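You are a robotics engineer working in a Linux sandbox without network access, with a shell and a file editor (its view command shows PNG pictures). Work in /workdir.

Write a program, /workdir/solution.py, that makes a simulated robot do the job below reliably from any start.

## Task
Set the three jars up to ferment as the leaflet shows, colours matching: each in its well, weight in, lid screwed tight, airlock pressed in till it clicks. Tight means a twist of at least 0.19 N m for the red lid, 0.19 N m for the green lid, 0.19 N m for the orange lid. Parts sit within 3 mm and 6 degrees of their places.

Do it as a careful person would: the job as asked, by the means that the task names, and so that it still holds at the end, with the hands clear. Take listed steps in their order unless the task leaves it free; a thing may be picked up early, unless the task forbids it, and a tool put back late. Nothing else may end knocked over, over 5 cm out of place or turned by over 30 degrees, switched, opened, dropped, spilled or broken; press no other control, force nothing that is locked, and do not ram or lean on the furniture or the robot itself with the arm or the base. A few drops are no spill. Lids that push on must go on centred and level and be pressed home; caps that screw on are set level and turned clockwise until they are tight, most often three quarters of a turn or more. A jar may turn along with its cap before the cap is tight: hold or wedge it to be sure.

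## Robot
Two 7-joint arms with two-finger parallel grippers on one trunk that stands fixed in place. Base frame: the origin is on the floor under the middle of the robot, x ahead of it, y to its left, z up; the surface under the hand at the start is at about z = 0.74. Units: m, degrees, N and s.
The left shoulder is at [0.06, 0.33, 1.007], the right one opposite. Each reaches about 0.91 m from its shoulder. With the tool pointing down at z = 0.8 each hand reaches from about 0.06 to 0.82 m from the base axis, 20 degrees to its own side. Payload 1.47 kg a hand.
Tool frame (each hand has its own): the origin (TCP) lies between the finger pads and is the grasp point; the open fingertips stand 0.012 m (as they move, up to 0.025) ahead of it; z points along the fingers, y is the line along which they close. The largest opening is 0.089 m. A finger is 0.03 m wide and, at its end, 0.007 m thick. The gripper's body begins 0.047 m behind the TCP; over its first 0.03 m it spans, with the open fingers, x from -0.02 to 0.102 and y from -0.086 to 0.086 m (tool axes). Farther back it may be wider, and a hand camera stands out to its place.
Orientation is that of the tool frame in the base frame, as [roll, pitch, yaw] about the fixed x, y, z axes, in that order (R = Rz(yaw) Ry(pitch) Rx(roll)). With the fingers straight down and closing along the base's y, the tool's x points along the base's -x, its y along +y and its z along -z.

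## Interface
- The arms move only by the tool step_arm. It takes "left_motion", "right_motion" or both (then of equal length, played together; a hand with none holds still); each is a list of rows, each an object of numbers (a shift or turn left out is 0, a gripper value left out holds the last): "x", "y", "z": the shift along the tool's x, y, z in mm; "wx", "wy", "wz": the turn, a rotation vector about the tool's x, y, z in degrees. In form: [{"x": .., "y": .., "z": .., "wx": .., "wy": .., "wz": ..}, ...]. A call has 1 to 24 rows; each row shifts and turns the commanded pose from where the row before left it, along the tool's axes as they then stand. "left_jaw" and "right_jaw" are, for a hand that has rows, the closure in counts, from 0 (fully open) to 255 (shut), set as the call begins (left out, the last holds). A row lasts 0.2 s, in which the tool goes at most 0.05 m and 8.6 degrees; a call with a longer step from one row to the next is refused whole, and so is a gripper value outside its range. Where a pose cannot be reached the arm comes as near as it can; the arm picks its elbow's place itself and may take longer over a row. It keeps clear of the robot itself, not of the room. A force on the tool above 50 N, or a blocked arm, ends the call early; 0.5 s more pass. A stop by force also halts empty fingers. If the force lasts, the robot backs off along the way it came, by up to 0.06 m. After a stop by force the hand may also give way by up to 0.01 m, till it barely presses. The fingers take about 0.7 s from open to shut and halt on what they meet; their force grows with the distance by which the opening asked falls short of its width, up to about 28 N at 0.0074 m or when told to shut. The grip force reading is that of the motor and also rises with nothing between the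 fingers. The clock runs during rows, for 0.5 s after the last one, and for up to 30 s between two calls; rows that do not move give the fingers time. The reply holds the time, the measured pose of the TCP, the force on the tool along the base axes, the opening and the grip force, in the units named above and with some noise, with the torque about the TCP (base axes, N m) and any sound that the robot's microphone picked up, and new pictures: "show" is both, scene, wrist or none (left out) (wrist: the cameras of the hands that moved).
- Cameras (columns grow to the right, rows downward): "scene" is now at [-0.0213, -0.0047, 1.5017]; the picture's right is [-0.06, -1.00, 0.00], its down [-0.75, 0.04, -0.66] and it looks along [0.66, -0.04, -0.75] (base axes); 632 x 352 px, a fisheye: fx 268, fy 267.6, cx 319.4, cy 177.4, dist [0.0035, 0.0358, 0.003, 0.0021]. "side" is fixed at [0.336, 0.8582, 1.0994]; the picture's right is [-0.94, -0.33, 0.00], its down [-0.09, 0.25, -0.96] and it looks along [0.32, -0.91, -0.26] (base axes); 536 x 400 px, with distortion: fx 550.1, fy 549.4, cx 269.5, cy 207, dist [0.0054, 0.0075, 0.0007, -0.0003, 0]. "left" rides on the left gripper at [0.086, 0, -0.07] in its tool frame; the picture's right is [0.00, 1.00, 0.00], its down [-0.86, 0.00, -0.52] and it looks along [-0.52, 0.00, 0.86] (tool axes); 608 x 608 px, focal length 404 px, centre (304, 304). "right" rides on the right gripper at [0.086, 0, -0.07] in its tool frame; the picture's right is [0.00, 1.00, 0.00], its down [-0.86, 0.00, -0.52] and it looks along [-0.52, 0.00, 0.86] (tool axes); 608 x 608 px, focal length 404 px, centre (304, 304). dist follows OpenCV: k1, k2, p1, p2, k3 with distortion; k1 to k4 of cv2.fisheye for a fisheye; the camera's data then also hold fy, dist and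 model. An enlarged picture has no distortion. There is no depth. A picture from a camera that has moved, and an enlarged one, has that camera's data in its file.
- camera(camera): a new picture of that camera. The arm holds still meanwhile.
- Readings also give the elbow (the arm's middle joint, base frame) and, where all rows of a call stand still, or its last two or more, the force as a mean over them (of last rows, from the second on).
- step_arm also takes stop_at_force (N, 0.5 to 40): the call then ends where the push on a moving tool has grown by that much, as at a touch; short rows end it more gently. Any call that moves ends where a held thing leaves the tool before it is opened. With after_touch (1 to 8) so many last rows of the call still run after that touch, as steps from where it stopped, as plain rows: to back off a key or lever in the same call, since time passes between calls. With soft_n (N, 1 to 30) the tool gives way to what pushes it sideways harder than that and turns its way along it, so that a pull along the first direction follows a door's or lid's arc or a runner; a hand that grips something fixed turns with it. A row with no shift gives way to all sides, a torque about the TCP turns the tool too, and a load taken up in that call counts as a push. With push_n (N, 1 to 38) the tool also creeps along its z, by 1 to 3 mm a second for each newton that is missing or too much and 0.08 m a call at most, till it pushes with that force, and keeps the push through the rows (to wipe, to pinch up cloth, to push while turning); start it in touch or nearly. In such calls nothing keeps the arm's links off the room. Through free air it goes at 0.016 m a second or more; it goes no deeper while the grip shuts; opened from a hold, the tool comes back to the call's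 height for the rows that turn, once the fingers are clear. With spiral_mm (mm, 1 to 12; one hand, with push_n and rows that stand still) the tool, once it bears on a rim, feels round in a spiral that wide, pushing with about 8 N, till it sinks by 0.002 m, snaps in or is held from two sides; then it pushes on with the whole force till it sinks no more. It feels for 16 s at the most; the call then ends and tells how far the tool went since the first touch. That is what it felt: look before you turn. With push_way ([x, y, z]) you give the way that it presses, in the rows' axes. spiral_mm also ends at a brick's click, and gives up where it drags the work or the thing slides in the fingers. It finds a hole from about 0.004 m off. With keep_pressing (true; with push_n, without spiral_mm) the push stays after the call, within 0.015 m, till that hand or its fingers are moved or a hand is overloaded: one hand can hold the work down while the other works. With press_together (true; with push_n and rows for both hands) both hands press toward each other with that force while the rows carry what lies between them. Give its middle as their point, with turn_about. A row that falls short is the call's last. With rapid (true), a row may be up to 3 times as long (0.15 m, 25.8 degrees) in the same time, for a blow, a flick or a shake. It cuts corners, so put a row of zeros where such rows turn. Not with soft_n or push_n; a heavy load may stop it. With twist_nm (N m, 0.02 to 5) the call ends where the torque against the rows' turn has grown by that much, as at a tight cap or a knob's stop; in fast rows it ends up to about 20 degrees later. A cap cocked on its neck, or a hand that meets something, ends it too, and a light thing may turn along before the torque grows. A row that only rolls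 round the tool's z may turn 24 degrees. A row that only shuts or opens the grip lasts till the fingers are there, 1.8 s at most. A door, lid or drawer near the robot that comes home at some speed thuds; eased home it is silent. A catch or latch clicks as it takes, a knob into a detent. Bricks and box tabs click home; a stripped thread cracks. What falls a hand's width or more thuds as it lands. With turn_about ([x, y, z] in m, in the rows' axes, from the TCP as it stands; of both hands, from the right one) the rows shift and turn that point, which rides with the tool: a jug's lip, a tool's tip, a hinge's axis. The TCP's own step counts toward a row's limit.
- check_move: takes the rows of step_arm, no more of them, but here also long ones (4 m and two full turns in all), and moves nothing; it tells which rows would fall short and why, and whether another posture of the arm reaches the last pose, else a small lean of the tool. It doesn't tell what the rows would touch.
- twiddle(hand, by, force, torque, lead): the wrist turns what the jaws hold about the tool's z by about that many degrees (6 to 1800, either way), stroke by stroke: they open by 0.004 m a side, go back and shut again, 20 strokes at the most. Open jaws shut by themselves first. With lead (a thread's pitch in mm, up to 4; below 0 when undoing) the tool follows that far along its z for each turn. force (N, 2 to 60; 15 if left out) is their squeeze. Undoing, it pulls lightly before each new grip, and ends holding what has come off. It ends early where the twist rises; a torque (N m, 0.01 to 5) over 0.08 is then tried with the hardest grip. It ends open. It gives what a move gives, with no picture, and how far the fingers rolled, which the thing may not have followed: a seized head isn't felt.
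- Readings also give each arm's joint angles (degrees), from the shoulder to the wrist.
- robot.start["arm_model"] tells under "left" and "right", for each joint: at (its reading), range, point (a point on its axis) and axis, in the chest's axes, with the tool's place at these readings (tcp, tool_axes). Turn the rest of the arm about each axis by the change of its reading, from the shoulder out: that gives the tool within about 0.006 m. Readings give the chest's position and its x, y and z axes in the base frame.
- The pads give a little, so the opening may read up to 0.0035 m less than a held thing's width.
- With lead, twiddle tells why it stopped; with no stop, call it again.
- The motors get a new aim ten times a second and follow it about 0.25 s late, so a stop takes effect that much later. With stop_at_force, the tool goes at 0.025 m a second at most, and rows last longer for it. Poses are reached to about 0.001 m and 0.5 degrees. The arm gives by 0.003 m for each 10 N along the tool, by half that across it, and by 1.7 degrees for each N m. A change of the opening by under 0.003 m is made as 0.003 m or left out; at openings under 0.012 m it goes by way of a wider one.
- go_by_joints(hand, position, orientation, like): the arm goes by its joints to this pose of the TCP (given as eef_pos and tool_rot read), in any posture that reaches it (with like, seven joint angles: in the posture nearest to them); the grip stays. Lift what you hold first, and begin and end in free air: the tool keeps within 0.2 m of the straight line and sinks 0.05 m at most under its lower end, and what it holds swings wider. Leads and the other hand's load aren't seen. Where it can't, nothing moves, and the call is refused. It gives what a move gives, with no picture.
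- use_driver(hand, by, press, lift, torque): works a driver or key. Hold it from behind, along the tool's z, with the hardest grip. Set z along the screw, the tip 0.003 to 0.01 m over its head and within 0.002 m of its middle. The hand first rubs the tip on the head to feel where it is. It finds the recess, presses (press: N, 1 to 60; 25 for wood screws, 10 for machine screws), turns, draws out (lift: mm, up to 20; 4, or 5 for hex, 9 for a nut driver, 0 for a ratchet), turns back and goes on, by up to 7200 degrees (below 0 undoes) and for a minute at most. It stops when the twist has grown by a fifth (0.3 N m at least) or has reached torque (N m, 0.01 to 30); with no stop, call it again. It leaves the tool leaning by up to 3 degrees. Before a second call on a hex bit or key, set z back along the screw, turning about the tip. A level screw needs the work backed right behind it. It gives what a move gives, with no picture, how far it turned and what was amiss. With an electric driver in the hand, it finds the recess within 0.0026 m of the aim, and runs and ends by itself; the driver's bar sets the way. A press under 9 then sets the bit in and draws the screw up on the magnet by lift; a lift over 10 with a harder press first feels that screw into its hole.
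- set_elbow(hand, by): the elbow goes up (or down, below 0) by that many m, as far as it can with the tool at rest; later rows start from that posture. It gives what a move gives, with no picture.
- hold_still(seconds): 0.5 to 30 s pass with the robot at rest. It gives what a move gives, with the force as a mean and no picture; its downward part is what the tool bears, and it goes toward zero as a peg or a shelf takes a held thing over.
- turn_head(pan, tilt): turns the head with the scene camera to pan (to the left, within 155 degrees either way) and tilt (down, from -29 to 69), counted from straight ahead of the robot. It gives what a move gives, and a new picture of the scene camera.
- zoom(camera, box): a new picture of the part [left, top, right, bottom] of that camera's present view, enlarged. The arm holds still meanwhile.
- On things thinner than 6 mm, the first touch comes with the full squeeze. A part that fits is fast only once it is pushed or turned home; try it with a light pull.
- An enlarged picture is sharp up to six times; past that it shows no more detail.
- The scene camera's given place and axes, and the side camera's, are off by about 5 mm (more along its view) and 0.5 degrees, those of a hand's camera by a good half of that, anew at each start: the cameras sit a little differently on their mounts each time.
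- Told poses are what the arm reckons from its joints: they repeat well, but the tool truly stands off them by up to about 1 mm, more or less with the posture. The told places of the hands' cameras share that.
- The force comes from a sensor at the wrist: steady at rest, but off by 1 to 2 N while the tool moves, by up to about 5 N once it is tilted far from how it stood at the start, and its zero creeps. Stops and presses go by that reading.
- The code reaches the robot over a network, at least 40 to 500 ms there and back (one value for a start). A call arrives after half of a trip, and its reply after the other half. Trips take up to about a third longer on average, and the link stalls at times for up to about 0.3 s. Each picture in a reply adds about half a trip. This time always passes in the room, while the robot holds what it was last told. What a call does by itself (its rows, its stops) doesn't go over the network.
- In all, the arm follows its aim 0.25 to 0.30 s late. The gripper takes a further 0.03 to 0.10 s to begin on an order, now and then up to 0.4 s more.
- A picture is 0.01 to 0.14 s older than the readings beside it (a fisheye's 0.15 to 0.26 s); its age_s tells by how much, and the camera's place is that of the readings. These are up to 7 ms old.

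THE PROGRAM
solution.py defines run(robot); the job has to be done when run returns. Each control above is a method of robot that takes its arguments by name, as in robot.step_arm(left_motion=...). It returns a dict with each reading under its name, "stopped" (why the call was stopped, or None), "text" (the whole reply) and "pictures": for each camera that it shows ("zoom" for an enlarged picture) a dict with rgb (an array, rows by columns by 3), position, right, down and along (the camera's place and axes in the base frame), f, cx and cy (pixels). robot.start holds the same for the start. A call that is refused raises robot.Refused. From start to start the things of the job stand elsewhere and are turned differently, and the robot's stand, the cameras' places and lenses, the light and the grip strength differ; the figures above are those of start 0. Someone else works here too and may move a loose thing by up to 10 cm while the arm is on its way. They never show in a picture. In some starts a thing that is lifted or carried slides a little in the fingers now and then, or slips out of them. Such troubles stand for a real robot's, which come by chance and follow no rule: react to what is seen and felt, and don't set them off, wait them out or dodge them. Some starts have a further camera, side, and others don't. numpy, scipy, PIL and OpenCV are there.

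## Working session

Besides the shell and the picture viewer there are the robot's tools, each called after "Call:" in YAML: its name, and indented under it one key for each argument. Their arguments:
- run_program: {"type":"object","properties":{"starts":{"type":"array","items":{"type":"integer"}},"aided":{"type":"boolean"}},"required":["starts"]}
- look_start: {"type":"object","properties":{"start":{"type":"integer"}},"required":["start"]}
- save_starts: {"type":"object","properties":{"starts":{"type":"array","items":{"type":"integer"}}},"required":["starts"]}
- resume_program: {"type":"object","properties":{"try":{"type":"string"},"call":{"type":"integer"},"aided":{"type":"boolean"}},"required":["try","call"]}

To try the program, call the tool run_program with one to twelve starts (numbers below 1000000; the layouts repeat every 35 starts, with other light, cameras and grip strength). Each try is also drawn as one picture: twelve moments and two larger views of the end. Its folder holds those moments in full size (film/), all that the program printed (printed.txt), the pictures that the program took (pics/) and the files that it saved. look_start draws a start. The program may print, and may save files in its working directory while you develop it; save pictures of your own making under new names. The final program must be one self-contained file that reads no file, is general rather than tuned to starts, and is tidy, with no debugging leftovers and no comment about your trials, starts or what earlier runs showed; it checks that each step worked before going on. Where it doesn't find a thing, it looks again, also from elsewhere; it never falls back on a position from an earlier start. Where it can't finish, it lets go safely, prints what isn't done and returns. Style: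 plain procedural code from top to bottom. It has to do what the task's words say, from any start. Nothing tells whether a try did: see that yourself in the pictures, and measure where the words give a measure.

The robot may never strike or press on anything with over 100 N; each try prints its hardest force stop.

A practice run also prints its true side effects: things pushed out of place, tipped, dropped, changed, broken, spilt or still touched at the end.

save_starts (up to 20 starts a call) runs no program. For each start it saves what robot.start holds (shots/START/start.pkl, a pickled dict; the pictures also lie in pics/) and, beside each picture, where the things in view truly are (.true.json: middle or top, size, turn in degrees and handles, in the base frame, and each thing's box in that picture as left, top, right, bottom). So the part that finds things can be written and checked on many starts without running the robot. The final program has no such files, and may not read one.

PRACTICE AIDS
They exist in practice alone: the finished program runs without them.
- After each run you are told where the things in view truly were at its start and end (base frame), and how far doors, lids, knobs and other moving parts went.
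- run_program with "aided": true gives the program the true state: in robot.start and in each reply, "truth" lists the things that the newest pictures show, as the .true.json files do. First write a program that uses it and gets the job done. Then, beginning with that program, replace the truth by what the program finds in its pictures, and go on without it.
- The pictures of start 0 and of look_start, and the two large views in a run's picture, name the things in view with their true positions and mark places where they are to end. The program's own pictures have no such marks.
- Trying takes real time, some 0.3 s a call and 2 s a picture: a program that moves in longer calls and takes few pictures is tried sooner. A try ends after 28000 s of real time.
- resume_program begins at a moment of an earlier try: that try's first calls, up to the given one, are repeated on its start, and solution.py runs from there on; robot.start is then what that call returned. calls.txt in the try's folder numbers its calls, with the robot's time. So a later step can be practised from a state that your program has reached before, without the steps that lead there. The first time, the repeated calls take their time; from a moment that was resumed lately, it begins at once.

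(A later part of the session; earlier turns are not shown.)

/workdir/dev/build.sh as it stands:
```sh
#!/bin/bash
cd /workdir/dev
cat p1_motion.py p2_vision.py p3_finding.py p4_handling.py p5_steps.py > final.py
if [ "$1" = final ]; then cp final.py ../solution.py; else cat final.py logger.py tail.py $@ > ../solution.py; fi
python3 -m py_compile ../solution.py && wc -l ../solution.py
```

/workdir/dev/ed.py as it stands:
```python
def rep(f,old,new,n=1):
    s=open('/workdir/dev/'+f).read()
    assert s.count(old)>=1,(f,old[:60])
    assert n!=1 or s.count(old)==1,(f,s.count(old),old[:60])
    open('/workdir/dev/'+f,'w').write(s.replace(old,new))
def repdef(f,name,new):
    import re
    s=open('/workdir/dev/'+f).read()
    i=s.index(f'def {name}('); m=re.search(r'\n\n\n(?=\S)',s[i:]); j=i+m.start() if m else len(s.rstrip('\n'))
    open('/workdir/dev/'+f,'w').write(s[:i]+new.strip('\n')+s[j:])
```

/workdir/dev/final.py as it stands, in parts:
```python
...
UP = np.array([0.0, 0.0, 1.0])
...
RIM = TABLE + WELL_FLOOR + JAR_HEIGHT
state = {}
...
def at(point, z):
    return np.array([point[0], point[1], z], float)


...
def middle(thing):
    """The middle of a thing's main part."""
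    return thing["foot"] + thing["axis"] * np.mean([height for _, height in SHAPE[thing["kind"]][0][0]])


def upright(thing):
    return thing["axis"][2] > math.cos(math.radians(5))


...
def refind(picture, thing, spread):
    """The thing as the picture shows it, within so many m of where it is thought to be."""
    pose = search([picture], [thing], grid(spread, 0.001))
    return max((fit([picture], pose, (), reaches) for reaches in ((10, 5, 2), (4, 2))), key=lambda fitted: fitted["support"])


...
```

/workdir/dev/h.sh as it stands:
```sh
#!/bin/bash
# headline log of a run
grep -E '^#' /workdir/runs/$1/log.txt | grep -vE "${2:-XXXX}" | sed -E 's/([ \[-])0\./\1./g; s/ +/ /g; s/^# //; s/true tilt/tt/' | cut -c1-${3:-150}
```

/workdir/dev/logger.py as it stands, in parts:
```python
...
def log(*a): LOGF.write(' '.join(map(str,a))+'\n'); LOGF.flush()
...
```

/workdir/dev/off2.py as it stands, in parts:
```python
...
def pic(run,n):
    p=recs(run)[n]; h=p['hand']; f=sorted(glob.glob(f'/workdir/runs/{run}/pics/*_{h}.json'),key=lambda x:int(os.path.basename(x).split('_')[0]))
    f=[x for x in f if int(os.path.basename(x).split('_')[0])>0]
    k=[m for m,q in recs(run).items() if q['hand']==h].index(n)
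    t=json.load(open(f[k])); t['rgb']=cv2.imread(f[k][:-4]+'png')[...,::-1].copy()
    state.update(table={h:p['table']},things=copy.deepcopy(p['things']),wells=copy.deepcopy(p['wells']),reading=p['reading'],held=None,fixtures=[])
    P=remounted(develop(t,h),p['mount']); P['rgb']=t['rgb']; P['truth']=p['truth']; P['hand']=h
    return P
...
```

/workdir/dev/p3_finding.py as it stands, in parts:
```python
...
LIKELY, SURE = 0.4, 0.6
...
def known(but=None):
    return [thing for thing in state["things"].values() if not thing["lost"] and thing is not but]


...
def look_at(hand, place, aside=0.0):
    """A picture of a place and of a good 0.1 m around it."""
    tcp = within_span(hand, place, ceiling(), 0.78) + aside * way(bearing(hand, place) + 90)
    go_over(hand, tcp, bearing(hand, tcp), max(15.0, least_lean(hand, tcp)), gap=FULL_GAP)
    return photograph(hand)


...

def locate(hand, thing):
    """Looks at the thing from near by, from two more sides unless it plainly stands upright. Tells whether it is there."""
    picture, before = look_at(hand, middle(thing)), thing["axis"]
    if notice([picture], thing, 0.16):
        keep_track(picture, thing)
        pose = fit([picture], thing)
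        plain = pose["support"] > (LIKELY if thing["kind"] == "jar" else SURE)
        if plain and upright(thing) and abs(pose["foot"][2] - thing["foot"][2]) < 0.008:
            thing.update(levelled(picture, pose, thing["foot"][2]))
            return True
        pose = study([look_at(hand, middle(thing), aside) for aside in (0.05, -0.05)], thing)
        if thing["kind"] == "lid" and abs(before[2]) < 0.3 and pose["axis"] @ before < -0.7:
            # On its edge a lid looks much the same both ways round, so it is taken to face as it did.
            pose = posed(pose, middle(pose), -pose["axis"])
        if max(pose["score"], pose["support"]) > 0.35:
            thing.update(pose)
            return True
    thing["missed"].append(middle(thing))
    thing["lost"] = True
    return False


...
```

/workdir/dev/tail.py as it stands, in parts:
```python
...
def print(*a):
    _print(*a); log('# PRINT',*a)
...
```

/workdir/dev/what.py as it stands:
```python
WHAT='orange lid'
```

```bash
cd /workdir/dev; ./h.sh 042_start210 | head -70; python3 t38.py 042 | head -20
```

```text
survey red well [.6862 .0462 .768 ] tilt .0 sc .62 sup .00 
survey green well [ .689 -.057 .768] tilt .0 sc .58 sup .00 
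survey orange well [ .6909 -.1599 .768 ] tilt .0 sc .56 sup .00 
survey orange lid [ .5502 -.2165 .74 ] tilt .0 sc .69 sup .00 err [-13.8 2.5 . ] tt 0 z .74 
survey green lid [ .5621 -.3312 .74 ] tilt .0 sc .83 sup .00 err [-14.9 4.8 . ] tt 0 z .74 
survey red lid [ .5505 -.453 .74 ] tilt .0 sc .79 sup .00 err [-14.5 5. -. ] tt 0 z .74 
survey orange airlock [ .7578 -.3041 .752 ] tilt .0 sc .57 sup .00 err [-21.2 5.9 .5] tt 0 z .752 
survey green airlock [ .7204 -.4373 .752 ] tilt .0 sc .67 sup .00 err [-16.6 5.7 .5] tt 0 z .752 
survey red airlock [ .7403 -.3709 .752 ] tilt .0 sc .66 sup .00 err [-17.7 6.1 .5] tt 0 z .752 
survey orange weight [.591 .0572 .74 ] tilt .0 sc .90 sup .00 err [-16. -.8 -. ] tt 0 z .74 
survey green weight [.4293 .2511 .74 ] tilt .0 sc .91 sup .00 err [-12.7 -2.9 . ] tt 0 z .74 
survey red weight [.5906 .2268 .74 ] tilt .0 sc .90 sup .00 err [-16.4 -3.2 . ] tt 0 z .74 
survey orange jar [.6684 .2112 .74 ] tilt .0 sc .70 sup .00 err [-18.6 -4.8 . ] tt 0 z .74 
survey green jar [.7093 .3304 .74 ] tilt .0 sc .73 sup .00 err [-20.7 -6.6 . ] tt 0 z .74 
survey red jar [.8086 .257 .74 ] tilt .0 sc .64 sup .00 err [-23.4 -5. . ] tt 0 z .74 
mount right [-.3 1.9 2.2 3.6 -.6 2. ] shift [ .0179 -.0003 . ] [array([.705 , .0476, .768 ]), array([ .7069, -.0574, .768 ]), array([ .7088, -.1624, .
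stand red airlock [ .7578 -.3765 .752 ] tilt .0 sc .64 sup .00 err [-.2 .5 .5] tt 0 z .752
stand green airlock [ .7368 -.4432 .752 ] tilt .0 sc .65 sup .00 err [-.2 -.2 .5] tt 0 z .752
stand orange airlock [ .7757 -.3044 .752 ] tilt .0 sc .57 sup .00 err [-3.3 5.6 .5] tt 0 z .752
mount left [-2.4 .6 1.7 4.4 8.6 1.9] shift [ .0184 -.0006 . ] [array([.7055, .0474, .768 ]), array([ .7075, -.0576, .768 ]), array([ .7094, -.1626, .7
LOOK jar_is_set False orange
locate left True orange jar [.6872 .2169 .74 ] tilt .0 sc .74 sup .52 err [ .2 .9 -. ] tt 0 z .74
grip orange jar left off -5 lean 28 cost 0 direct
picked orange jar [.6876 .2169 .74 ] tilt .0 sc .74 sup .52 err [ .6 -1.1 -. ] tt 0 z .74
inspect [-37.5 -1. 70.3] lean 27.9 best .47 err [ .2 1.1 -1.7] tt 0 z .798
inspect [-37.5 -1. 70.3] lean 27.9 best .37 err [ 1.1 .3 -. ] tt 0 z .799
press 7.0 clicks 0 [-.1 -.3 7.2] 3 z .8269
LOOK jar_is_set True orange jar [ .71 -.1614 .748 ] tilt .0 sc .74 sup .52 err [1. 1.6 . ] tt 0 z .748
LOOK jar_is_set False green
locate left True green jar [.73 .3377 .74 ] tilt .0 sc .77 sup .56 err [. .7 . ] tt 0 z .74
grip green jar left off -1 lean 15 cost 0 direct
picked green jar [.7302 .338 .74 ] tilt .0 sc .77 sup .56 err [ .2 -. . ] tt 0 z .74
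inspect [-21.3 -1. 75.9] lean 15.0 best .56 err [-.1 .9 -1.3] tt 0 z .79
inspect [-21.9 -1. 75.8] lean 15.0 best .42 err [-.4 .9 -1.1] tt 0 z .799
press 7.0 clicks 0 [-1.7 -.3 7.1] 3 z .8259
LOOK jar_is_set True green jar [ .7077 -.057 .748 ] tilt .0 sc .77 sup .56 err [.7 1. . ] tt 0 z .748
LOOK jar_is_set False red
locate left True red jar [.8326 .263 .74 ] tilt .0 sc .78 sup .78 err [.6 1. . ] tt 0 z .74
grip red jar left off 5 lean 20 cost 2 direct
picked red jar [.8323 .2634 .74 ] tilt .0 sc .78 sup .78 err [ .3 -.6 . ] tt 0 z .74
inspect [-26.7 -1. 74.5] lean 20.0 best .63 err [ .2 1. -.7] tt 0 z .79
PRINT The red jar: it slipped out of the fingers.
RECOVER
LOOK jar_is_set False red
locate left True red jar [.8113 .184 .74 ] tilt .0 sc .75 sup .78 err [.3 1. . ] tt 0 z .74
grip red jar left off -4 lean 20 cost 2 direct
picked red jar [.8111 .1839 .74 ] tilt .0 sc .75 sup .78 err [ .1 -.1 . ] tt 0 z .74
inspect [-27. -.8 74.1] lean 19.8 best .52 err [-.1 .5 -.5] tt 0 z .797
inspect [-27. -.9 74.4] lean 19.8 best .61 err [ .2 .5 -1.4] tt 0 z .799
press 7.0 clicks 0 [-.9 1.2 7.3] 3 z .8260
LOOK jar_is_set True red jar [.7061 .049 .748 ] tilt .0 sc .75 sup .78 err [1.1 1. . ] tt 0 z .748
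LOOK weight_is_in False red
locate left True red weight [.6078 .2306 .74 ] tilt .0 sc .91 sup .99 err [ .8 .6 -. ] tt 0 z .74
grip red weight left off -5 lean 2 cost 0 direct
picked red weight [.6072 .2315 .74 ] tilt .0 sc .91 sup .99 err [ .2 .5 -. ] tt 0 z .74
inspect [-1.5 -1. 41. ] lean 1.8 best .78 err [ . .8 -.4] tt 0 z .79
PRINT The red weight: it slipped out of the fingers.
RECOVER
LOOK weight_is_in False red
locate left False red weight [.7053 .0486 .74 ] tilt .0 sc .91 sup .99 err [ 18.3 -3.4 -116. ] tt 0 z .856
PRINT The red weight: it is nowhere to be seen.
RECOVER
LOOK weight_is_in False red
PRINT The red weight: it is nowhere to be seen.
RECOVER
LOOK weight_is_in False red
PRINT The red weight: it is nowhere to be seen.
RECOVER
LOOK weight_is_in False red
PRINT The red weight: it is nowhere to be seen.
33 looks [ 0 18  7  7  1]
red first est [ 0.24 -0.3 ] [0.79 0.86] last est [-0.13 -0.11] [0.54 0.8 ] true [ 0.09 -0.18] [0.79 0.94] err [-0.22  0.07] [0.44 0.39]
    lid_is_tightFalse 11 [ 0.09 -0.18] 0.88 [1.41 1.41 1.41 1.41 2.  ]
    lid_is_tightTrue 11 [-0.27  0.27] 1.0 [1.41 1.41 1.41 2.24 2.24]
    airlock_is_homeTrue 11 [-0.27 -0.18] 0.93 [1.41 1.41 1.41 2.   2.24]
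green first est [0.14 0.68] [0.93 0.99] last est [0.09 0.31] [0.6  0.58] true [0.09 0.36] [0.67 0.64] err [-0.   -0.05] [0.49 0.55]
    lid_is_tightFalse 11 [0.27 0.36] 0.64 [1. 1. 1. 1. 1.]
    lid_is_tightTrue 11 [0.18 0.36] 0.8 [1.41 1.41 1.41 1.41 1.41]
    airlock_is_homeTrue 11 [0.27 0.  ] 0.83 [1.   1.   1.   1.41 2.  ]
orange first est [0.74 0.75] [0.47 0.91] last est [0.54 0.39] [0.47 0.41] true [0.64 0.64] [0.48 0.48] err [-0.09 -0.24] [0.3  0.37]
    lid_is_tightFalse 11 [0.73 0.55] 0.85 [1.   1.41 1.41 1.41 2.24]
    lid_is_tightTrue 11 [0.64 0.36] 0.77 [1.   1.   1.   1.   2.24]
    airlock_is_homeTrue 11 [0.73 0.18] 0.85 [1.   1.41 1.41 1.41 2.  ]
last est [0.07 0.13 0.14 0.39 0.52 0.55 0.57 0.59 0.6  0.65 0.74 0.76 0.78 0.78
 0.8  0.8  0.8  0.8  0.83 0.84 0.86 0.89 1.07 1.09 1.1  1.22 1.25 1.25
 1.27 1.39 1.41 1.41 1.69]
042_start187 red [array([-0.07, -1.28]), array([-0.84, -0.29])]
042_start188 green [array([1.04, 2.91]), array([0.22, 1.95]), array([-0.08,  1.39])]
042_start189 red [array([ 0.51, -1.39]), array([ 0.88, -3.56]), array([-0.75, -1.  ])]
042_start190 orange [array([1.11, 1.71]), array([-1.67,  0.66]), array([ 0.58, -0.12])]
```

```bash
cd /workdir/dev; grep -n "picked red weight" -A28 /workdir/runs/042_start210/log.txt | cut -c1-200; cat t30.py
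```

```text
191:# picked red weight [0.6072 0.2315 0.74  ] tilt 0.0 sc 0.91 sup 0.99 err [ 0.2  0.5 -0. ] true tilt 0 z 0.74
192-126 228.2 l 0.606 0.2308 0.8306 | 179.9 -1.8 -15.1 F 0.1 0.2 -0.7 T -0.04 0.0 -0.01 g 0.0136 q 2 24 8 108 -4 45 -2
193-  PIC 127 left
194-# inspect [-1.5 -1.  41. ] lean 1.8 best 0.78 err [ 0.   0.8 -0.4] true tilt 0 z 0.79
195-128 232.0 l 0.6352 0.0684 0.8307 | -180.0 -2.1 -23.4 F 0.0 0.1 -0.6 T -0.03 0.0 -0.01 g 0.0136 q 16 38 10 86 -8 53 6
196-129 233.4 l 0.6349 0.0683 0.912 | -180.0 -2.1 -23.4 F -0.3 0.1 -0.2 T -0.02 -0.05 -0.01 g 0.0136 q 15 33 11 81 -7 63 5
197-130 235.2 l 0.7053 0.0486 0.9107 | -180.0 -2.1 -23.4 F 0.0 0.1 -0.1 T -0.02 0.0 -0.01 g 0.0 q 19 54 10 45 -8 78 3 stopped in row 6 (left hand): the held thing left the tool; the commanded pose is 
198-# PRINT The red weight: it slipped out of the fingers.
199-# RECOVER
200-131 236.5 l 0.7052 0.0484 0.9106 | -180.0 -2.1 -23.4 F -0.2 0.1 -0.1 T -0.02 -0.03 0.0 g 0.0 q 19 54 10 45 -8 78 3
201-132 237.9 l 0.7052 0.0484 0.9106 | -180.0 -2.1 -23.4 F 0.1 0.2 -0.2 T -0.03 0.01 -0.01 g 0.004 q 19 54 10 45 -8 78 3
202-133 238.8 l 0.7052 0.0484 0.9106 | -180.0 -2.1 -23.4 F 0.0 0.0 -0.1 T -0.01 0.01 -0.01 g 0.004 q 19 54 10 45 -8 78 3
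203-134 239.9 l 0.6416 0.0775 0.9081 | 179.9 -12.3 -23.5 F -0.1 0.3 -0.5 T -0.06 -0.02 -0.01 g 0.004 q 13 26 11 95 -7 46 4
204-  PIC 135 left
205-  refind red mouth [0.7063 0.0492 0.7474] tilt 0.0 sc 0.49 sup 0.72 err [ 1.3  1.2 -0.6] true tilt 0 z 0.748
206-  refind red weight [0.6817 0.0541 0.823 ] tilt 0.0 sc 0.25 sup 0.00 err [ -5.3   2.1 -33. ] true tilt 0 z 0.856
207-# LOOK weight_is_in False red
208-136 241.8 l 0.7053 0.049 0.906 | 179.9 -14.8 -23.5 F -0.1 0.3 0.1 T -0.05 -0.01 -0.01 g 0.0884 q 16 39 10 76 -8 50 4
209-  PIC 137 left
210-# locate left False red weight [0.7053 0.0486 0.74  ] tilt 0.0 sc 0.91 sup 0.99 err [  18.3   -3.4 -116. ] true tilt 0 z 0.856
211-138 245.5 l 0.4195 0.6008 1.0003 | 179.8 0.0 36.8 F -0.7 0.1 0.2 T -0.01 -0.1 -0.01 g 0.0884 q -18 -5 -18 116 -1 68 1
212-139 turn_head
213-140 zoom
214-141 zoom
215-142 turn_head
216-143 zoom
217-144 zoom
218-145 turn_head
219-146 zoom
from off2 import *
ims=[]
for a in sys.argv[1:]:
    run,n=a.split(':'); ims.append(cv2.convertScaleAbs(pic(run,int(n))['rgb'],alpha=1.2))
sheet(ims,min(3,len(ims)),440,sys.argv[1:])
```

```bash
cd /workdir/dev; python3 t30.py 042_start210:135 042_start210:137
```

```text
(no output)
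```

View /workdir/dev/m.png

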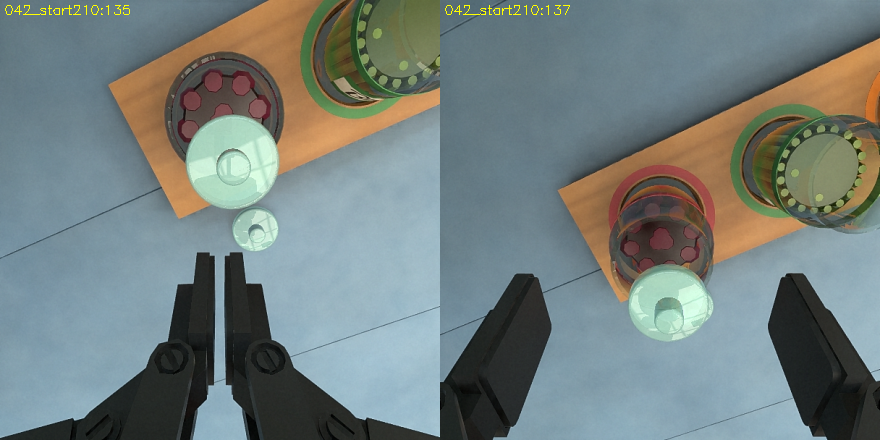

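```bash
cd /workdir/dev; python3 - <<'E'
from ed import rep
rep('p3_finding.py','''def locate(hand, thing):
    """Looks at the thing from near by, from two more sides unless it plainly stands upright. Tells whether it is there."""
    picture, before = look_at(hand, middle(thing)), thing["axis"]
''','''def perched(picture, thing):
    """Tells whether a weight or a lid has come to lie on top of a jar, and notes just where."""
    for jar in known(thing):
        if jar["kind"] == "jar" and jar["placed"] and thing["kind"] in ("weight", "lid"):
            pose = refind(picture, dict(thing, foot=at(jar["foot"], RIM), axis=UP), 0.03)
            if pose["score"] > 0.55 and pose["support"] > SURE and abs(pose["foot"][2] - RIM) < 0.01:
                thing.update(pose)
                return True
    return False


def locate(hand, thing):
    """Looks at the thing from near by, from two more sides unless it plainly stands upright. Tells whether it is there."""
    picture, before = look_at(hand, middle(thing)), thing["axis"]
    if perched(picture, thing):
        return True
''')
E
cat > t49.py <<'E'
# perched on all locate pictures
from off2 import *
import re
from multiprocessing import Pool
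cv2.setNumThreads(1)
def one(a):
    run,n,c,kind=a; P=pic(run,n); t=state['things'][kind,c]; out=[]
    for jar in known(t):
        if jar['kind']=='jar' and jar['placed']:
            p=refind(P,dict(t,foot=at(jar['foot'],RIM),axis=UP),0.03); out.append((round(p['score'],2),round(p['support'],2),p['foot'].round(4).tolist()))
    return a,max(out,default=(0,0,0))
L=[]
for d in sorted(glob.glob('/workdir/runs/0[34]*_start*')):
    if not os.path.exists(d+'/pics.pkl') or os.path.basename(d)[:3] not in sys.argv[1:]: continue
    ns=[]
    for l in open(d+'/log.txt'):
        if l.startswith('  PIC'): ns.append(int(l.split()[1]))
        elif l.startswith('#'):
            m=re.match(r'# locate \w+ \w+ (\w+) (weight|lid)',l)
            if m and ns: L.append((os.path.basename(d),ns[0],m[1],m[2]))
            ns=[]
if __name__=='__main__':
    with Pool(2) as p: R=p.map(one,L,8)
    print(len(R))
    for r in sorted(R,key=lambda r:-r[1][0])[:15]: print(r)
E
python3 t49.py 042 041 035 034; cat mkres.py e15.py adopt.py | head -70
```

```text
314
(('042_start210', 137, 'red', 'weight'), (0.9, np.float64(0.71), [0.687, 0.0537, 0.8549]))
(('035_start114', 137, 'red', 'weight'), (0.59, np.float64(0.18), [0.7243, 0.0516, 0.8257]))
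(('041_start178', 161, 'green', 'weight'), (0.57, np.float64(0.81), [0.686, 0.0548, 0.8181]))
(('034_start105', 196, 'orange', 'weight'), (0.56, np.float64(0.72), [0.7072, 0.0461, 0.8186]))
(('042_start191', 193, 'orange', 'weight'), (0.56, 0.0, [0.6538, 0.0749, 0.856]))
(('042_start193', 163, 'green', 'weight'), (0.55, np.float64(0.73), [0.6892, 0.0549, 0.8188]))
(('034_start105', 178, 'orange', 'weight'), (0.54, np.float64(0.34), [0.7186, 0.0396, 0.7858]))
(('035_start158', 136, 'green', 'weight'), (0.53, np.float64(0.94), [0.6891, 0.0567, 0.8179]))
(('041_start175', 167, 'orange', 'weight'), (0.53, np.float64(0.88), [0.7058, 0.0471, 0.8184]))
(('034_start110', 163, 'green', 'weight'), (0.51, np.float64(0.24), [0.6884, 0.0515, 0.809]))
(('041_start180', 174, 'green', 'weight'), (0.51, np.float64(0.67), [0.6855, 0.0557, 0.8186]))
(('042_start190', 184, 'green', 'weight'), (0.5, 0.0, [0.7078, 0.0665, 0.856]))
(('034_start86', 212, 'orange', 'weight'), (0.46, np.float64(0.61), [0.6684, 0.0636, 0.818]))
(('035_start146', 166, 'orange', 'weight'), (0.32, np.float64(0.42), [0.7121, 0.0585, 0.8173]))
(('041_start181', 199, 'orange', 'weight'), (0.31, np.float64(0.41), [0.7113, 0.0572, 0.8184]))
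# mkres.py RUN PICCALL [stop-after kind] -> res.py : restores the program's knowledge at that picture
import sys,pickle,base64
run,n=sys.argv[1],int(sys.argv[2])
P=pickle.load(open(f'/workdir/runs/{run}/pics.pkl','rb')); p=[q for q in P if q['n']<=n][-1]
S=dict(things=p['things'],wells=p['wells'],mount={q['hand']:q['mount'] for q in P if q['n']<=n},table={q['hand']:q['table'] for q in P})
S['mount']={q['hand']:q['mount'] for q in P}
S['fixtures']=p.get('fixtures') or [(t['foot'][0],t['foot'][1],0.045,0.768) for t in P[9]['things'].values() if t['kind']=='airlock']
if 'top' in p: S['top']=p['top']
open('res.py','w').write(f'''
import base64
def restore(robot,hand):
    adopt(robot,hand); state.update(pickle.loads(base64.b64decode("{base64.b64encode(pickle.dumps(S)).decode()}")))
def go_on(*names):
    for kind,colours,is_done,work,_ in STEPS:
        for c in colours:
            t=state['things'][kind,c]
            if not t['placed'] and (not names or f'{{c}} {{kind}}' in names): complete(t,is_done,work)
''')
def _run(robot):
    restore(robot,'right')
    for t in state['things'].values(): t.update(tried=[],drags=0,shifts=0)
    go_on(*WHAT.split(',')); withdraw()

def adopt(robot,hand):
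    state.update(robot=robot, reading=robot.start, hand=hand, held=None, clicks=0, top=RIM + 0.008, table={}, fixtures=[],things={},wells={})
    state["head shift"], state["mount"] = np.zeros(3), {h: np.zeros(6) for h in SIDE}
    for h in SIDE:
        p,a=measured(h); r=reading(h,'tool_rot')
        state[h]=dict(position=p,axes=attitude(r[2],-r[1]),heading=r[2],lean=-r[1])
```

```bash
cd /workdir/dev; python3 mkres.py 042_start210 135; echo "WHAT='red weight,green weight'" > what.py; ./build.sh adopt.py res.py e15.py what.py; ./h.sh 042_start191 | grep -B6 -A8 "met something"; grep -B12 "met something" /workdir/runs/042_start191/log.txt | cut -c1-200
```

```text
1577 ../solution.py
inspect [-27. -.5 74.4] lean 19.2 best .49 err [ .2 -.5 -.5] tt 0 z .799
press 7.0 clicks 0 [-.5 -.3 7.3] 3 z .8264
LOOK jar_is_set True orange jar [ .6772 -.1479 .748 ] tilt .0 sc .71 sup .58 err [.2 .1 . ] tt 0 z .748
LOOK jar_is_set False green
locate left True green jar [.8297 .3361 .74 ] tilt .0 sc .78 sup .56 err [.7 .1 . ] tt 0 z .74
grip green jar left off -15 lean 20 cost 4 direct
PRINT The green jar: the fingers met something.
RECOVER
LOOK jar_is_set False green
study green jar [.8914 .3712 .74 ] tilt .0 sc .79 sup .25 err [.4 .2 . ] tt 0 z .74 [. . 1.]
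locate left True green jar [.8914 .3712 .74 ] tilt .0 sc .79 sup .25 err [.4 .2 . ] tt 0 z .74
grip green jar left off 12 lean 35 cost 8 direct
picked green jar [.8921 .3714 .74 ] tilt .0 sc .79 sup .25 err [2.1 .4 . ] tt 0 z .74
inspect [-44.4 -.6 65. ] lean 35.0 best .47 err [ 1.6 -. -.6] tt 0 z .79
inspect [-45.2 -. 64.4] lean 35.0 best .42 err [ 1.1 -.7 -.4] tt 0 z .799
  PIC 50 left
  refind green mouth [ 0.6937 -0.0506  0.748 ] tilt 0.0 sc 0.07 sup 0.00 err [-135.3 -386.6    8. ] true tilt 0 z 0.74
# LOOK jar_is_set False green
51 100.4 l 0.8404 0.3359 0.9058 | 179.5 -20.9 0.5 F 0.1 0.1 -0.2 T -0.03 0.0 -0.02 g 0.0887 q -4 55 8 50 -8 53 3
  PIC 52 left
# locate left True green jar [0.8297 0.3361 0.74  ] tilt 0.0 sc 0.78 sup 0.56 err [0.7 0.1 0. ] true tilt 0 z 0.74
# grip green jar left off -15 lean 20 cost 4 direct
53 102.0 l 0.8308 0.3352 0.9053 | -179.8 -20.2 -15.3 F 0.3 0.2 0.2 T -0.04 0.04 -0.03 g 0.0887 q -8 54 14 53 -7 53 -14
54 103.3 l 0.8306 0.3356 0.887 | -179.8 -20.1 -15.2 F 0.3 0.3 -0.1 T -0.06 0.04 -0.02 g 0.0887 q -9 55 14 55 -7 51 -14
  PIC 55 left
56 104.2 l 0.831 0.3357 0.8875 | -179.8 -20.2 -15.2 F 0.3 0.3 -0.1 T -0.06 0.04 -0.03 g 0.0887 q -9 55 14 55 -7 51 -14
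57 107.7 l 0.8306 0.3366 0.8284 | -179.6 -20.2 -14.9 F 0.2 0.3 -0.7 T -0.07 0.02 -0.03 g 0.0887 q -10 58 15 58 -10 44 -12 stopped in row 14 (left hand): the force on the tool changed by as much as was
# PRINT The green jar: the fingers met something.
```

Call:
resume_program:
  try: "042_start210"
  call: 134
  aided: true

```text
start 210: the program ran to its end; ended at 314 s after 48 calls; force stops 0; side effects: none; picture: runs/043_start210/film.png
truly, at the start (base frame, m): jar board middle [0.707, -0.058, 0.754], turned -89.0 degrees; beet jar middle [0.832, 0.262, 0.794], turned -63.0 degrees; glass weight middle [0.442, 0.254, 0.751], turned -113.0 degrees; bean jar middle [0.73, 0.337, 0.794], turned -79.0 degrees; glass weight middle [0.607, 0.23, 0.751], turned -97.0 degrees; carrot jar middle [0.687, 0.216, 0.794], turned -112.0 degrees; glass weight middle [0.607, 0.058, 0.751], turned -79.0 degrees; red lid middle [0.565, -0.458, 0.75], turned -86.0 degrees; red airlock middle [0.758, -0.377, 0.793], turned -107.0 degrees; green lid middle [0.577, -0.336, 0.75], turned -72.0 degrees; green airlock middle [0.737, -0.443, 0.793], turned -107.0 degrees; orange lid middle [0.564, -0.219, 0.75], turned -87.0 degrees; orange airlock middle [0.779, -0.31, 0.793], turned -107.0 degrees
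truly, at the end (base frame, m): jar board middle [0.707, -0.058, 0.754], turned -89.0 degrees; beet jar middle [0.706, 0.048, 0.802], turned -142.0 degrees; glass weight middle [0.707, -0.058, 0.829], turned -150.0 degrees; bean jar middle [0.707, -0.058, 0.802], turned -110.0 degrees; glass weight middle [0.707, 0.048, 0.829], turned -98.0 degrees; carrot jar middle [0.709, -0.163, 0.802], turned -134.0 degrees; glass weight middle [0.607, 0.058, 0.751], turned -79.0 degrees; red lid middle [0.565, -0.458, 0.75], turned -86.0 degrees; red airlock middle [0.758, -0.377, 0.793], turned -107.0 degrees; green lid middle [0.577, -0.336, 0.75], turned -72.0 degrees; green airlock middle [0.737, -0.443, 0.793], turned -107.0 degrees; orange lid middle [0.564, -0.219, 0.75], turned -87.0 degrees; orange airlock middle [0.779, -0.31, 0.793], turned -107.0 degrees
calls 48 t 313.5 real 74 cpu 5
```

```bash
cd /workdir/dev; ./h.sh 043_start210 | head -30; grep -n "def perched" -A12 p3_finding.py; for s in 187 189 193 212; do echo == $s; ./h.sh 042_start$s | grep -A4 -B2 "PRINT The"; done | cut -c1-150
```

```text
LOOK weight_is_in False red
locate left True red weight [.6867 .0539 .8547] tilt .0 sc .90 sup .72 err [-.3 1.9 -1.3] tt 0 z .856
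grip red weight left off -6 lean 2 cost 1 direct
picked red weight [.6867 .054 .8547] tilt .0 sc .90 sup .72 err [-.3 . -1.3] tt 0 z .856
inspect [-.8 -.8 40.2] lean 1.9 best .62 err [ .3 .5 -.3] tt 0 z .871
inspect [-1. -1. 40.3] lean 1.9 best .62 err [-.5 .4 . ] tt 0 z .87
LOOK weight_is_in True red weight [.7075 .0488 .818 ] tilt .0 sc .90 sup .72 err [.5 .8 . ] tt 0 z .818
LOOK weight_is_in False green
locate right True green weight [.4413 .2551 .74 ] tilt .0 sc .88 sup 1.00 err [-.7 1.1 -. ] tt 0 z .74
grip green weight right off 3 lean 2 cost 0 direct
picked green weight [.4415 .2544 .74 ] tilt .0 sc .88 sup 1.00 err [-.5 -.6 -. ] tt 0 z .74
inspect [-.8 .2 42.4] lean 1.9 best .79 err [-1.1 .1 .1] tt 0 z .79
inspect [-.8 .2 42.4] lean 1.9 best .58 err [-.4 .4 -.6] tt 0 z .871
LOOK weight_is_in True green weight [ .707 -.0574 .818 ] tilt .0 sc .88 sup 1.00 err [. .6 . ] tt 0 z .818
214:def perched(picture, thing):
215-    """Tells whether a weight or a lid has come to lie on top of a jar, and notes just where."""
216-    for jar in known(thing):
217-        if jar["kind"] == "jar" and jar["placed"] and thing["kind"] in ("weight", "lid"):
218-            pose = refind(picture, dict(thing, foot=at(jar["foot"], RIM), axis=UP), 0.03)
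219-            if pose["score"] > 0.55 and pose["support"] > SURE and abs(pose["foot"][2] - RIM) < 0.01:
220-                thing.update(pose)
221-                return True
222-    return False
223-
224-
225-def locate(hand, thing):
226-    """Looks at the thing from near by, from two more sides unless it plainly stands upright. Tells whether it is there."""
== 187
picked red weight [.6748 .2407 .74 ] tilt .0 sc .91 sup .99 err [-.2 -1.3 -. ] tt 0 z .74
inspect [-.4 .1 41.7] lean .1 best .79 err [-.6 -.9 -. ] tt 0 z .79
PRINT The red weight: it slipped out of the fingers.
RECOVER
LOOK weight_is_in False red
locate left True red weight [.6663 .2055 .74 ] tilt .0 sc .90 sup .99 err [ .3 -1.5 -. ] tt 0 z .74
grip red weight left off -3 lean 0 cost 0 direct
--
picked green weight [.4804 .2008 .74 ] tilt .0 sc .90 sup .99 err [-.6 .8 -. ] tt 0 z .74
inspect [ .4 .2 42.9] lean -.2 best .77 err [-1.2 -.5 -.4] tt 0 z .791
PRINT The green weight: it slipped out of the fingers.
RECOVER
LOOK weight_is_in False green
locate right True green weight [.516 .1382 .74 ] tilt .0 sc .79 sup .90 err [-1. .2 -. ] tt 0 z .74
grip green weight right off 29 lean 0 cost 46 direct
== 189
== 193
grip green lid right off 2 lean 0 cost 0 direct
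picked green lid [ .5196 -.3454 .74 ] tilt .0 sc .92 sup .86 err [-.4 .6 -. ] tt 0 z .74
PRINT The green lid: it slipped out of the fingers.
RECOVER
LOOK lid_is_tight False green
locate right True green lid [ .5204 -.3647 .74 ] tilt .0 sc .92 sup .85 err [-.6 -.7 . ] tt 0 z .74
grip green lid right off 4 lean 0 cost 0 direct
== 212
locate right True red lid [ .5595 -.4377 .74 ] tilt .0 sc .89 sup .86 err [ .5 -.7 . ] tt 0 z .74
grip red lid right off -3 lean 21 cost 0 direct
PRINT The red lid: it is no longer there.
RECOVER
LOOK lid_is_tight False red
locate right True red lid [ .6272 -.4352 .74 ] tilt .0 sc .91 sup 1.00 err [ .2 -.2 . ] tt 0 z .74
grip red lid right off 26 lean 36 cost 20 direct
```

```bash
cd /workdir/dev; ./build.sh; python3 -m pyflakes final.py 2>&1 | head; python3 - <<'E'
import ast,re,collections
s=open('/workdir/dev/final.py').read(); t=ast.parse(s)
names=collections.Counter(re.findall(r'[A-Za-z_]\w*',s))
for n in t.body:
    if isinstance(n,(ast.FunctionDef,ast.ClassDef)) and names[n.name]<2: print('unused',n.name)
    if isinstance(n,ast.Assign):
        for x in ast.walk(n.targets[0]):
            if isinstance(x,ast.Name) and names[x.id]<2: print('unused',x.id)
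for f in [n for n in ast.walk(t) if isinstance(n,ast.FunctionDef)]:
    st={x.id for x in ast.walk(f) if isinstance(x,ast.Name) and isinstance(x.ctx,ast.Store)}|{a.arg for a in f.args.args}
    ld={x.id for x in ast.walk(f) if isinstance(x,ast.Name) and isinstance(x.ctx,ast.Load)}
    if st-ld-{'_'}: print(f.name,st-ld-{'_'})
L=s.split('\n'); print(len(L),[ (w,sum(len(l)>w for l in L)) for w in (100,110,120,130,140)])
top={n.name for n in t.body if isinstance(n,ast.FunctionDef)}
for f in [n for n in t.body if isinstance(n,ast.FunctionDef)]:
    st={x.id for x in ast.walk(f) if isinstance(x,ast.Name) and isinstance(x.ctx,ast.Store)}|{a.arg for a in f.args.args}
    if st&top: print('shadows',f.name,st&top)
print([f.name for f in t.body if isinstance(f,ast.FunctionDef) and not ast.get_docstring(f)])
E
which black ruff autopep8 yapf
```

```text
1556 ../solution.py
python3.13: No module named pyflakes
unused LID_SKIRT
1468 [(100, 159), (110, 108), (120, 52), (130, 15), (140, 1)]
shadows sightings {'known'}
shadows find_edges {'run'}
['at', 'apart', 'way', 'wrap', 'call', 'reading', 'measured', 'attitude', 'in_reach', 'least_lean', 'lift', 'ramp', 'project', 'in_view', 'sample', 'surface', 'upright', 'hull', 'grid', 'on_table', 'pixels_per_metre', 'new_thing', 'known', 'well_of', 'parking', 'photograph', 'needed_lean', 'clearance', 'taker', 'still_held', 'jar_of', 'jar_is_set', 'set_jar', 'weight_is_in', 'put_weight_in', 'lid_is_tight', 'screw_lid_on', 'airlock_is_home', 'withdraw', 'run']which: no black in (/usr/local/sbin:/usr/local/bin:/usr/sbin:/usr/bin:/sbin:/bin)
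which: no ruff in (/usr/local/sbin:/usr/local/bin:/usr/sbin:/usr/bin:/sbin:/bin)
which: no autopep8 in (/usr/local/sbin:/usr/local/bin:/usr/sbin:/usr/bin:/sbin:/bin)
which: no yapf in (/usr/local/sbin:/usr/local/bin:/usr/sbin:/usr/bin:/sbin:/bin)
```

```bash
cd /workdir/dev; cp final.py final_before_tidy.py; for f in p1_motion p2_vision p3_finding p4_handling p5_steps; do awk -v f=$f 'length>120{print f":"NR": "$0}' $f.py; done
```

```text
p1_motion:232:     state[hand] = {"position": np.array(position, float), "axes": attitude(heading, lean), "heading": heading, "lean": lean}
p2_vision:60:         "glass": ramp(yellow - warm, 0.04, 0.10) * ramp(yellow + np.maximum(warm, 0), 0.36, 0.27) * ramp(light, -0.65, -0.4),
p2_vision:77:     flat = np.stack([ray @ picture["right"], ray @ picture["down"]], -1) / np.maximum(ray @ picture["along"], 0.02)[..., None]
p2_vision:132:         pieces += [(points.mean(0) @ (picture["position"] - middle(thing)), project(picture, stave) - centre, look) for stave in staves]
p2_vision:140:         cv2.fillConvexPoly(drawing, cv2.convexHull(np.round((corners * scale + half) * 16).astype(np.int32)), looks.index(look), shift=4)
p2_vision:164:         scores = np.mean([likeness(picture, pose, shifts) for picture in pictures], 0) * (1.0 if upright(pose) else 0.85)
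p2_vision:178:     ray = picture["along"] + (pixel - [picture["cx"], picture["cy"]]) / picture["f"] @ [picture["right"], picture["down"]]
p2_vision:203:     outlines = cv2.findContours((picture["shows"]["white"] > 0.5).astype(np.uint8), cv2.RETR_EXTERNAL, cv2.CHAIN_APPROX_NONE)[0]
p2_vision:218:     """The places where the picture shows something like the thing, other than known things and the leaflet's drawings."""
p2_vision:222:     crowd = cv2.GaussianBlur(picture["shows"][SHAPE[thing["kind"]][0][1].format(thing["colour"])] * (1 - known), (0, 0), reach / 2)
p2_vision:224:     for pixel, rest in itertools.product(cv2.connectedComponentsWithStats(peaks.astype(np.uint8))[3][1:], RESTS[thing["kind"]]):
p2_vision:230:             pose = search([picture], resting_poses(thing, picture, project(picture, middle(pose)), [rest]), grid(0.012, 0.001))
p2_vision:243:     points = np.stack([np.interp(np.arange(OUTLINE_POINTS) * run[-1] / OUTLINE_POINTS, run, column) for column in loop.T], 1)
p2_vision:259:     clear = in_view(picture, pixels, reach + 4) & (peak > 0.025) & (peak >= np.maximum(before, after)) & (ends[rows, best] > 0.15)
p2_vision:267:         pairs = [(picture, *find_edges(picture, thing, part, reach)) for picture in pictures for part in EDGES[thing["kind"]]]
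p2_vision:274:                 ((project(picture, points + change[:3] + np.cross(change[3:] @ turns, points - centre)) - edges) * normals).sum(1)
p2_vision:285:     return max((fit([picture], pose, (), reaches) for reaches in ((10, 5, 2), (4, 2))), key=lambda fitted: fitted["support"])
p2_vision:309:                 found.append((fitted["score"] + 0.3 * fitted["support"] - doubt - 20 * max(afloat(fitted) - 0.003, 0), fitted))
p3_finding:120:     on_board = pose["kind"] == "jar" and any(apart(middle(pose), well["foot"]) < 0.08 for well in state["wells"].values())
p3_finding:138:     return [(max(x, 0.78) + back, y, 0.02, TABLE + 1.4 * back) for x, y, _ in edge if x > 0.7 for back in (0.025, 0.07, 0.11, 0.15)]
p3_finding:154:     weights = sorted((state["things"]["weight", colour] for colour in COLOURS), key=lambda weight: apart(weight["foot"], SHOULDER["right"]))
p3_finding:166:         go_over(hand, drawn_in(hand, centre + [0.0, aside * SIDE[hand], 0.0], heading, lean, 0.625), heading, lean, turn=8.4)
p3_finding:177:         return np.concatenate([project(remounted(picture, guess[:6]), centres(guess)[k]) - pixel for picture, k, pixel in seen])
p3_finding:181:     solved = least_squares(misses, first, x_scale=[0.001] * 3 + [0.005] * 3 + [0.001, 0.001, 1], loss="soft_l1", f_scale=0.5).x
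p3_finding:193:     """Looks at the airlocks from above, where the leaflet is not behind them, and notes their stand among the fixtures."""
p3_finding:200:             state["fixtures"] += [(*(first + share * (second - first))[:2], 0.034, TABLE + BOARD_TOP) for share in np.linspace(0, 1, 4)]
p3_finding:226:     """Looks at the thing from near by, from two more sides unless it plainly stands upright. Tells whether it is there."""
p4_handling:26: PLACING = {"jar": (0.90, 0, 15, 30), "weight": (0.912, 0, 0, 3), "lid": (0.907, 45, 0, 15), "airlock": (0.965, 0, 20, 55)}
p4_handling:49:     board = [(s, 0.0, 0.056) for s in np.linspace(-0.115, 0.115, 11)] + list(itertools.product((-0.149, 0.149), (-0.034, 0.034), [0.024]))
p4_handling:50:     discs = state["fixtures"] + [(*(centre + s * along + t * np.cross(along, UP))[:2], radius, centre[2]) for s, t, radius in board]
p4_handling:79:     """The grip with room around it that is fit to place the part, or else to put it down better; None if there is none."""
p4_handling:101:         cost = 100 * (not direct) + abs(off_heading) / 10 + 3 * askew + np.interp(room, (-0.1, 0.0, 0.002, 0.02), (2500, 300, 90, 0))
p4_handling:107:         grips.append({"hand": hand, "tcp": tcp, "heading": heading, "lean": float(lean), "height": height, "width": width,
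p4_handling:118:     """A gripped thing's foot and axis in the tool frame. The fingers centre and align it: only a share of its side offset counts."""
p4_handling:163:     """Looks whether the held thing has slid or swivelled between the pads. Gives its foot in the tool frame and the lean that rights it."""
p4_handling:168:     places, shifts = middle(expected) + grid(0.024, 0.003, picture["along"][None]), grid(0.026, 0.001, picture["down"][None])
p4_handling:178:         shift, swivel = middle(pose) - middle(expected), math.degrees(math.acos(min(1.0, pose["axis"] @ expected["axis"])))
p4_handling:181:             found.append((pose["support"] - 0.04 * slid - doubt * len(turns) - 100 * max(abs(shift @ pivot) - 0.002, 0), slid, pose))
p4_handling:211:     for via in [goal, *(np.array([x, y, 0.0]) for x in np.arange(0.46, 0.81, 0.035) for y in np.arange(-0.49, 0.5, 0.035))]:
p4_handling:217:         stops = [[*at(place, z) - attitude(heading, lean) @ foot, heading, lean] for place, z in ((via, first), (via, second), (goal, second))]
p4_handling:247:         if in_reach(hand, hover, heading, lean, 0.62) and in_reach(worker(thing), hover, bearing(worker(thing), hover), 0.0, 0.62):
p4_handling:250:             spots.append((min(clearance(spot + offsets, discs[discs[:, 3] > TABLE]), 0.05) - 0.03 * apart(spot, here), spot))
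p4_handling:256:     """Puts the held thing on a free spot, as nearly upright as the hand can turn it and facing so that it is easily taken."""
p4_handling:286:         pulls.append((rooms.mean() + 3 * rooms.min() - 0.1 * apart(top + path[-1], (0.55, 0.0)), path[max(rooms.argmax(), 3)]))
p4_handling:292:             room = min(clearance(top + share * pull + (whole_hand(0.0) - corner) @ axes.T, discs) for share in (0.0, 0.5, 1.0))
p4_handling:320:         loose = hull(thing)[:, 2].min() < TABLE + BOARD_TOP + 0.01 and (thing["kind"] in ("weight", "lid") or thing["axis"][2] < 0.5)
p5_steps:7: # The twist that a lid is given, well over the 0.19 N m that it needs, and the push that keeps its jar from turning along.
p5_steps:9: # How far the hand aims below a lid that it turns or lets go of: the push keeps the jar from rocking and jolting its weight.
p5_steps:127:     """Presses the jar into its well, so that it holds, and turns the lid on in small steps. Tells whether it got tight."""
p5_steps:190:     """Puts the airlock into its grommet and presses it home; one that stands in it already gets a harder push from above."""
p5_steps:200:         seat(hand, airlock, lid["foot"], LID_DOWN + LID_HEIGHT + 0.005, (LID_DOWN + 0.007, LID_DOWN + 0.012), 0.003, 11.0)
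p5_steps:261:     state.update(robot=robot, reading=robot.start, hand="left", held=None, clicks=0, top=RIM + 0.008, table={}, fixtures=[])
```

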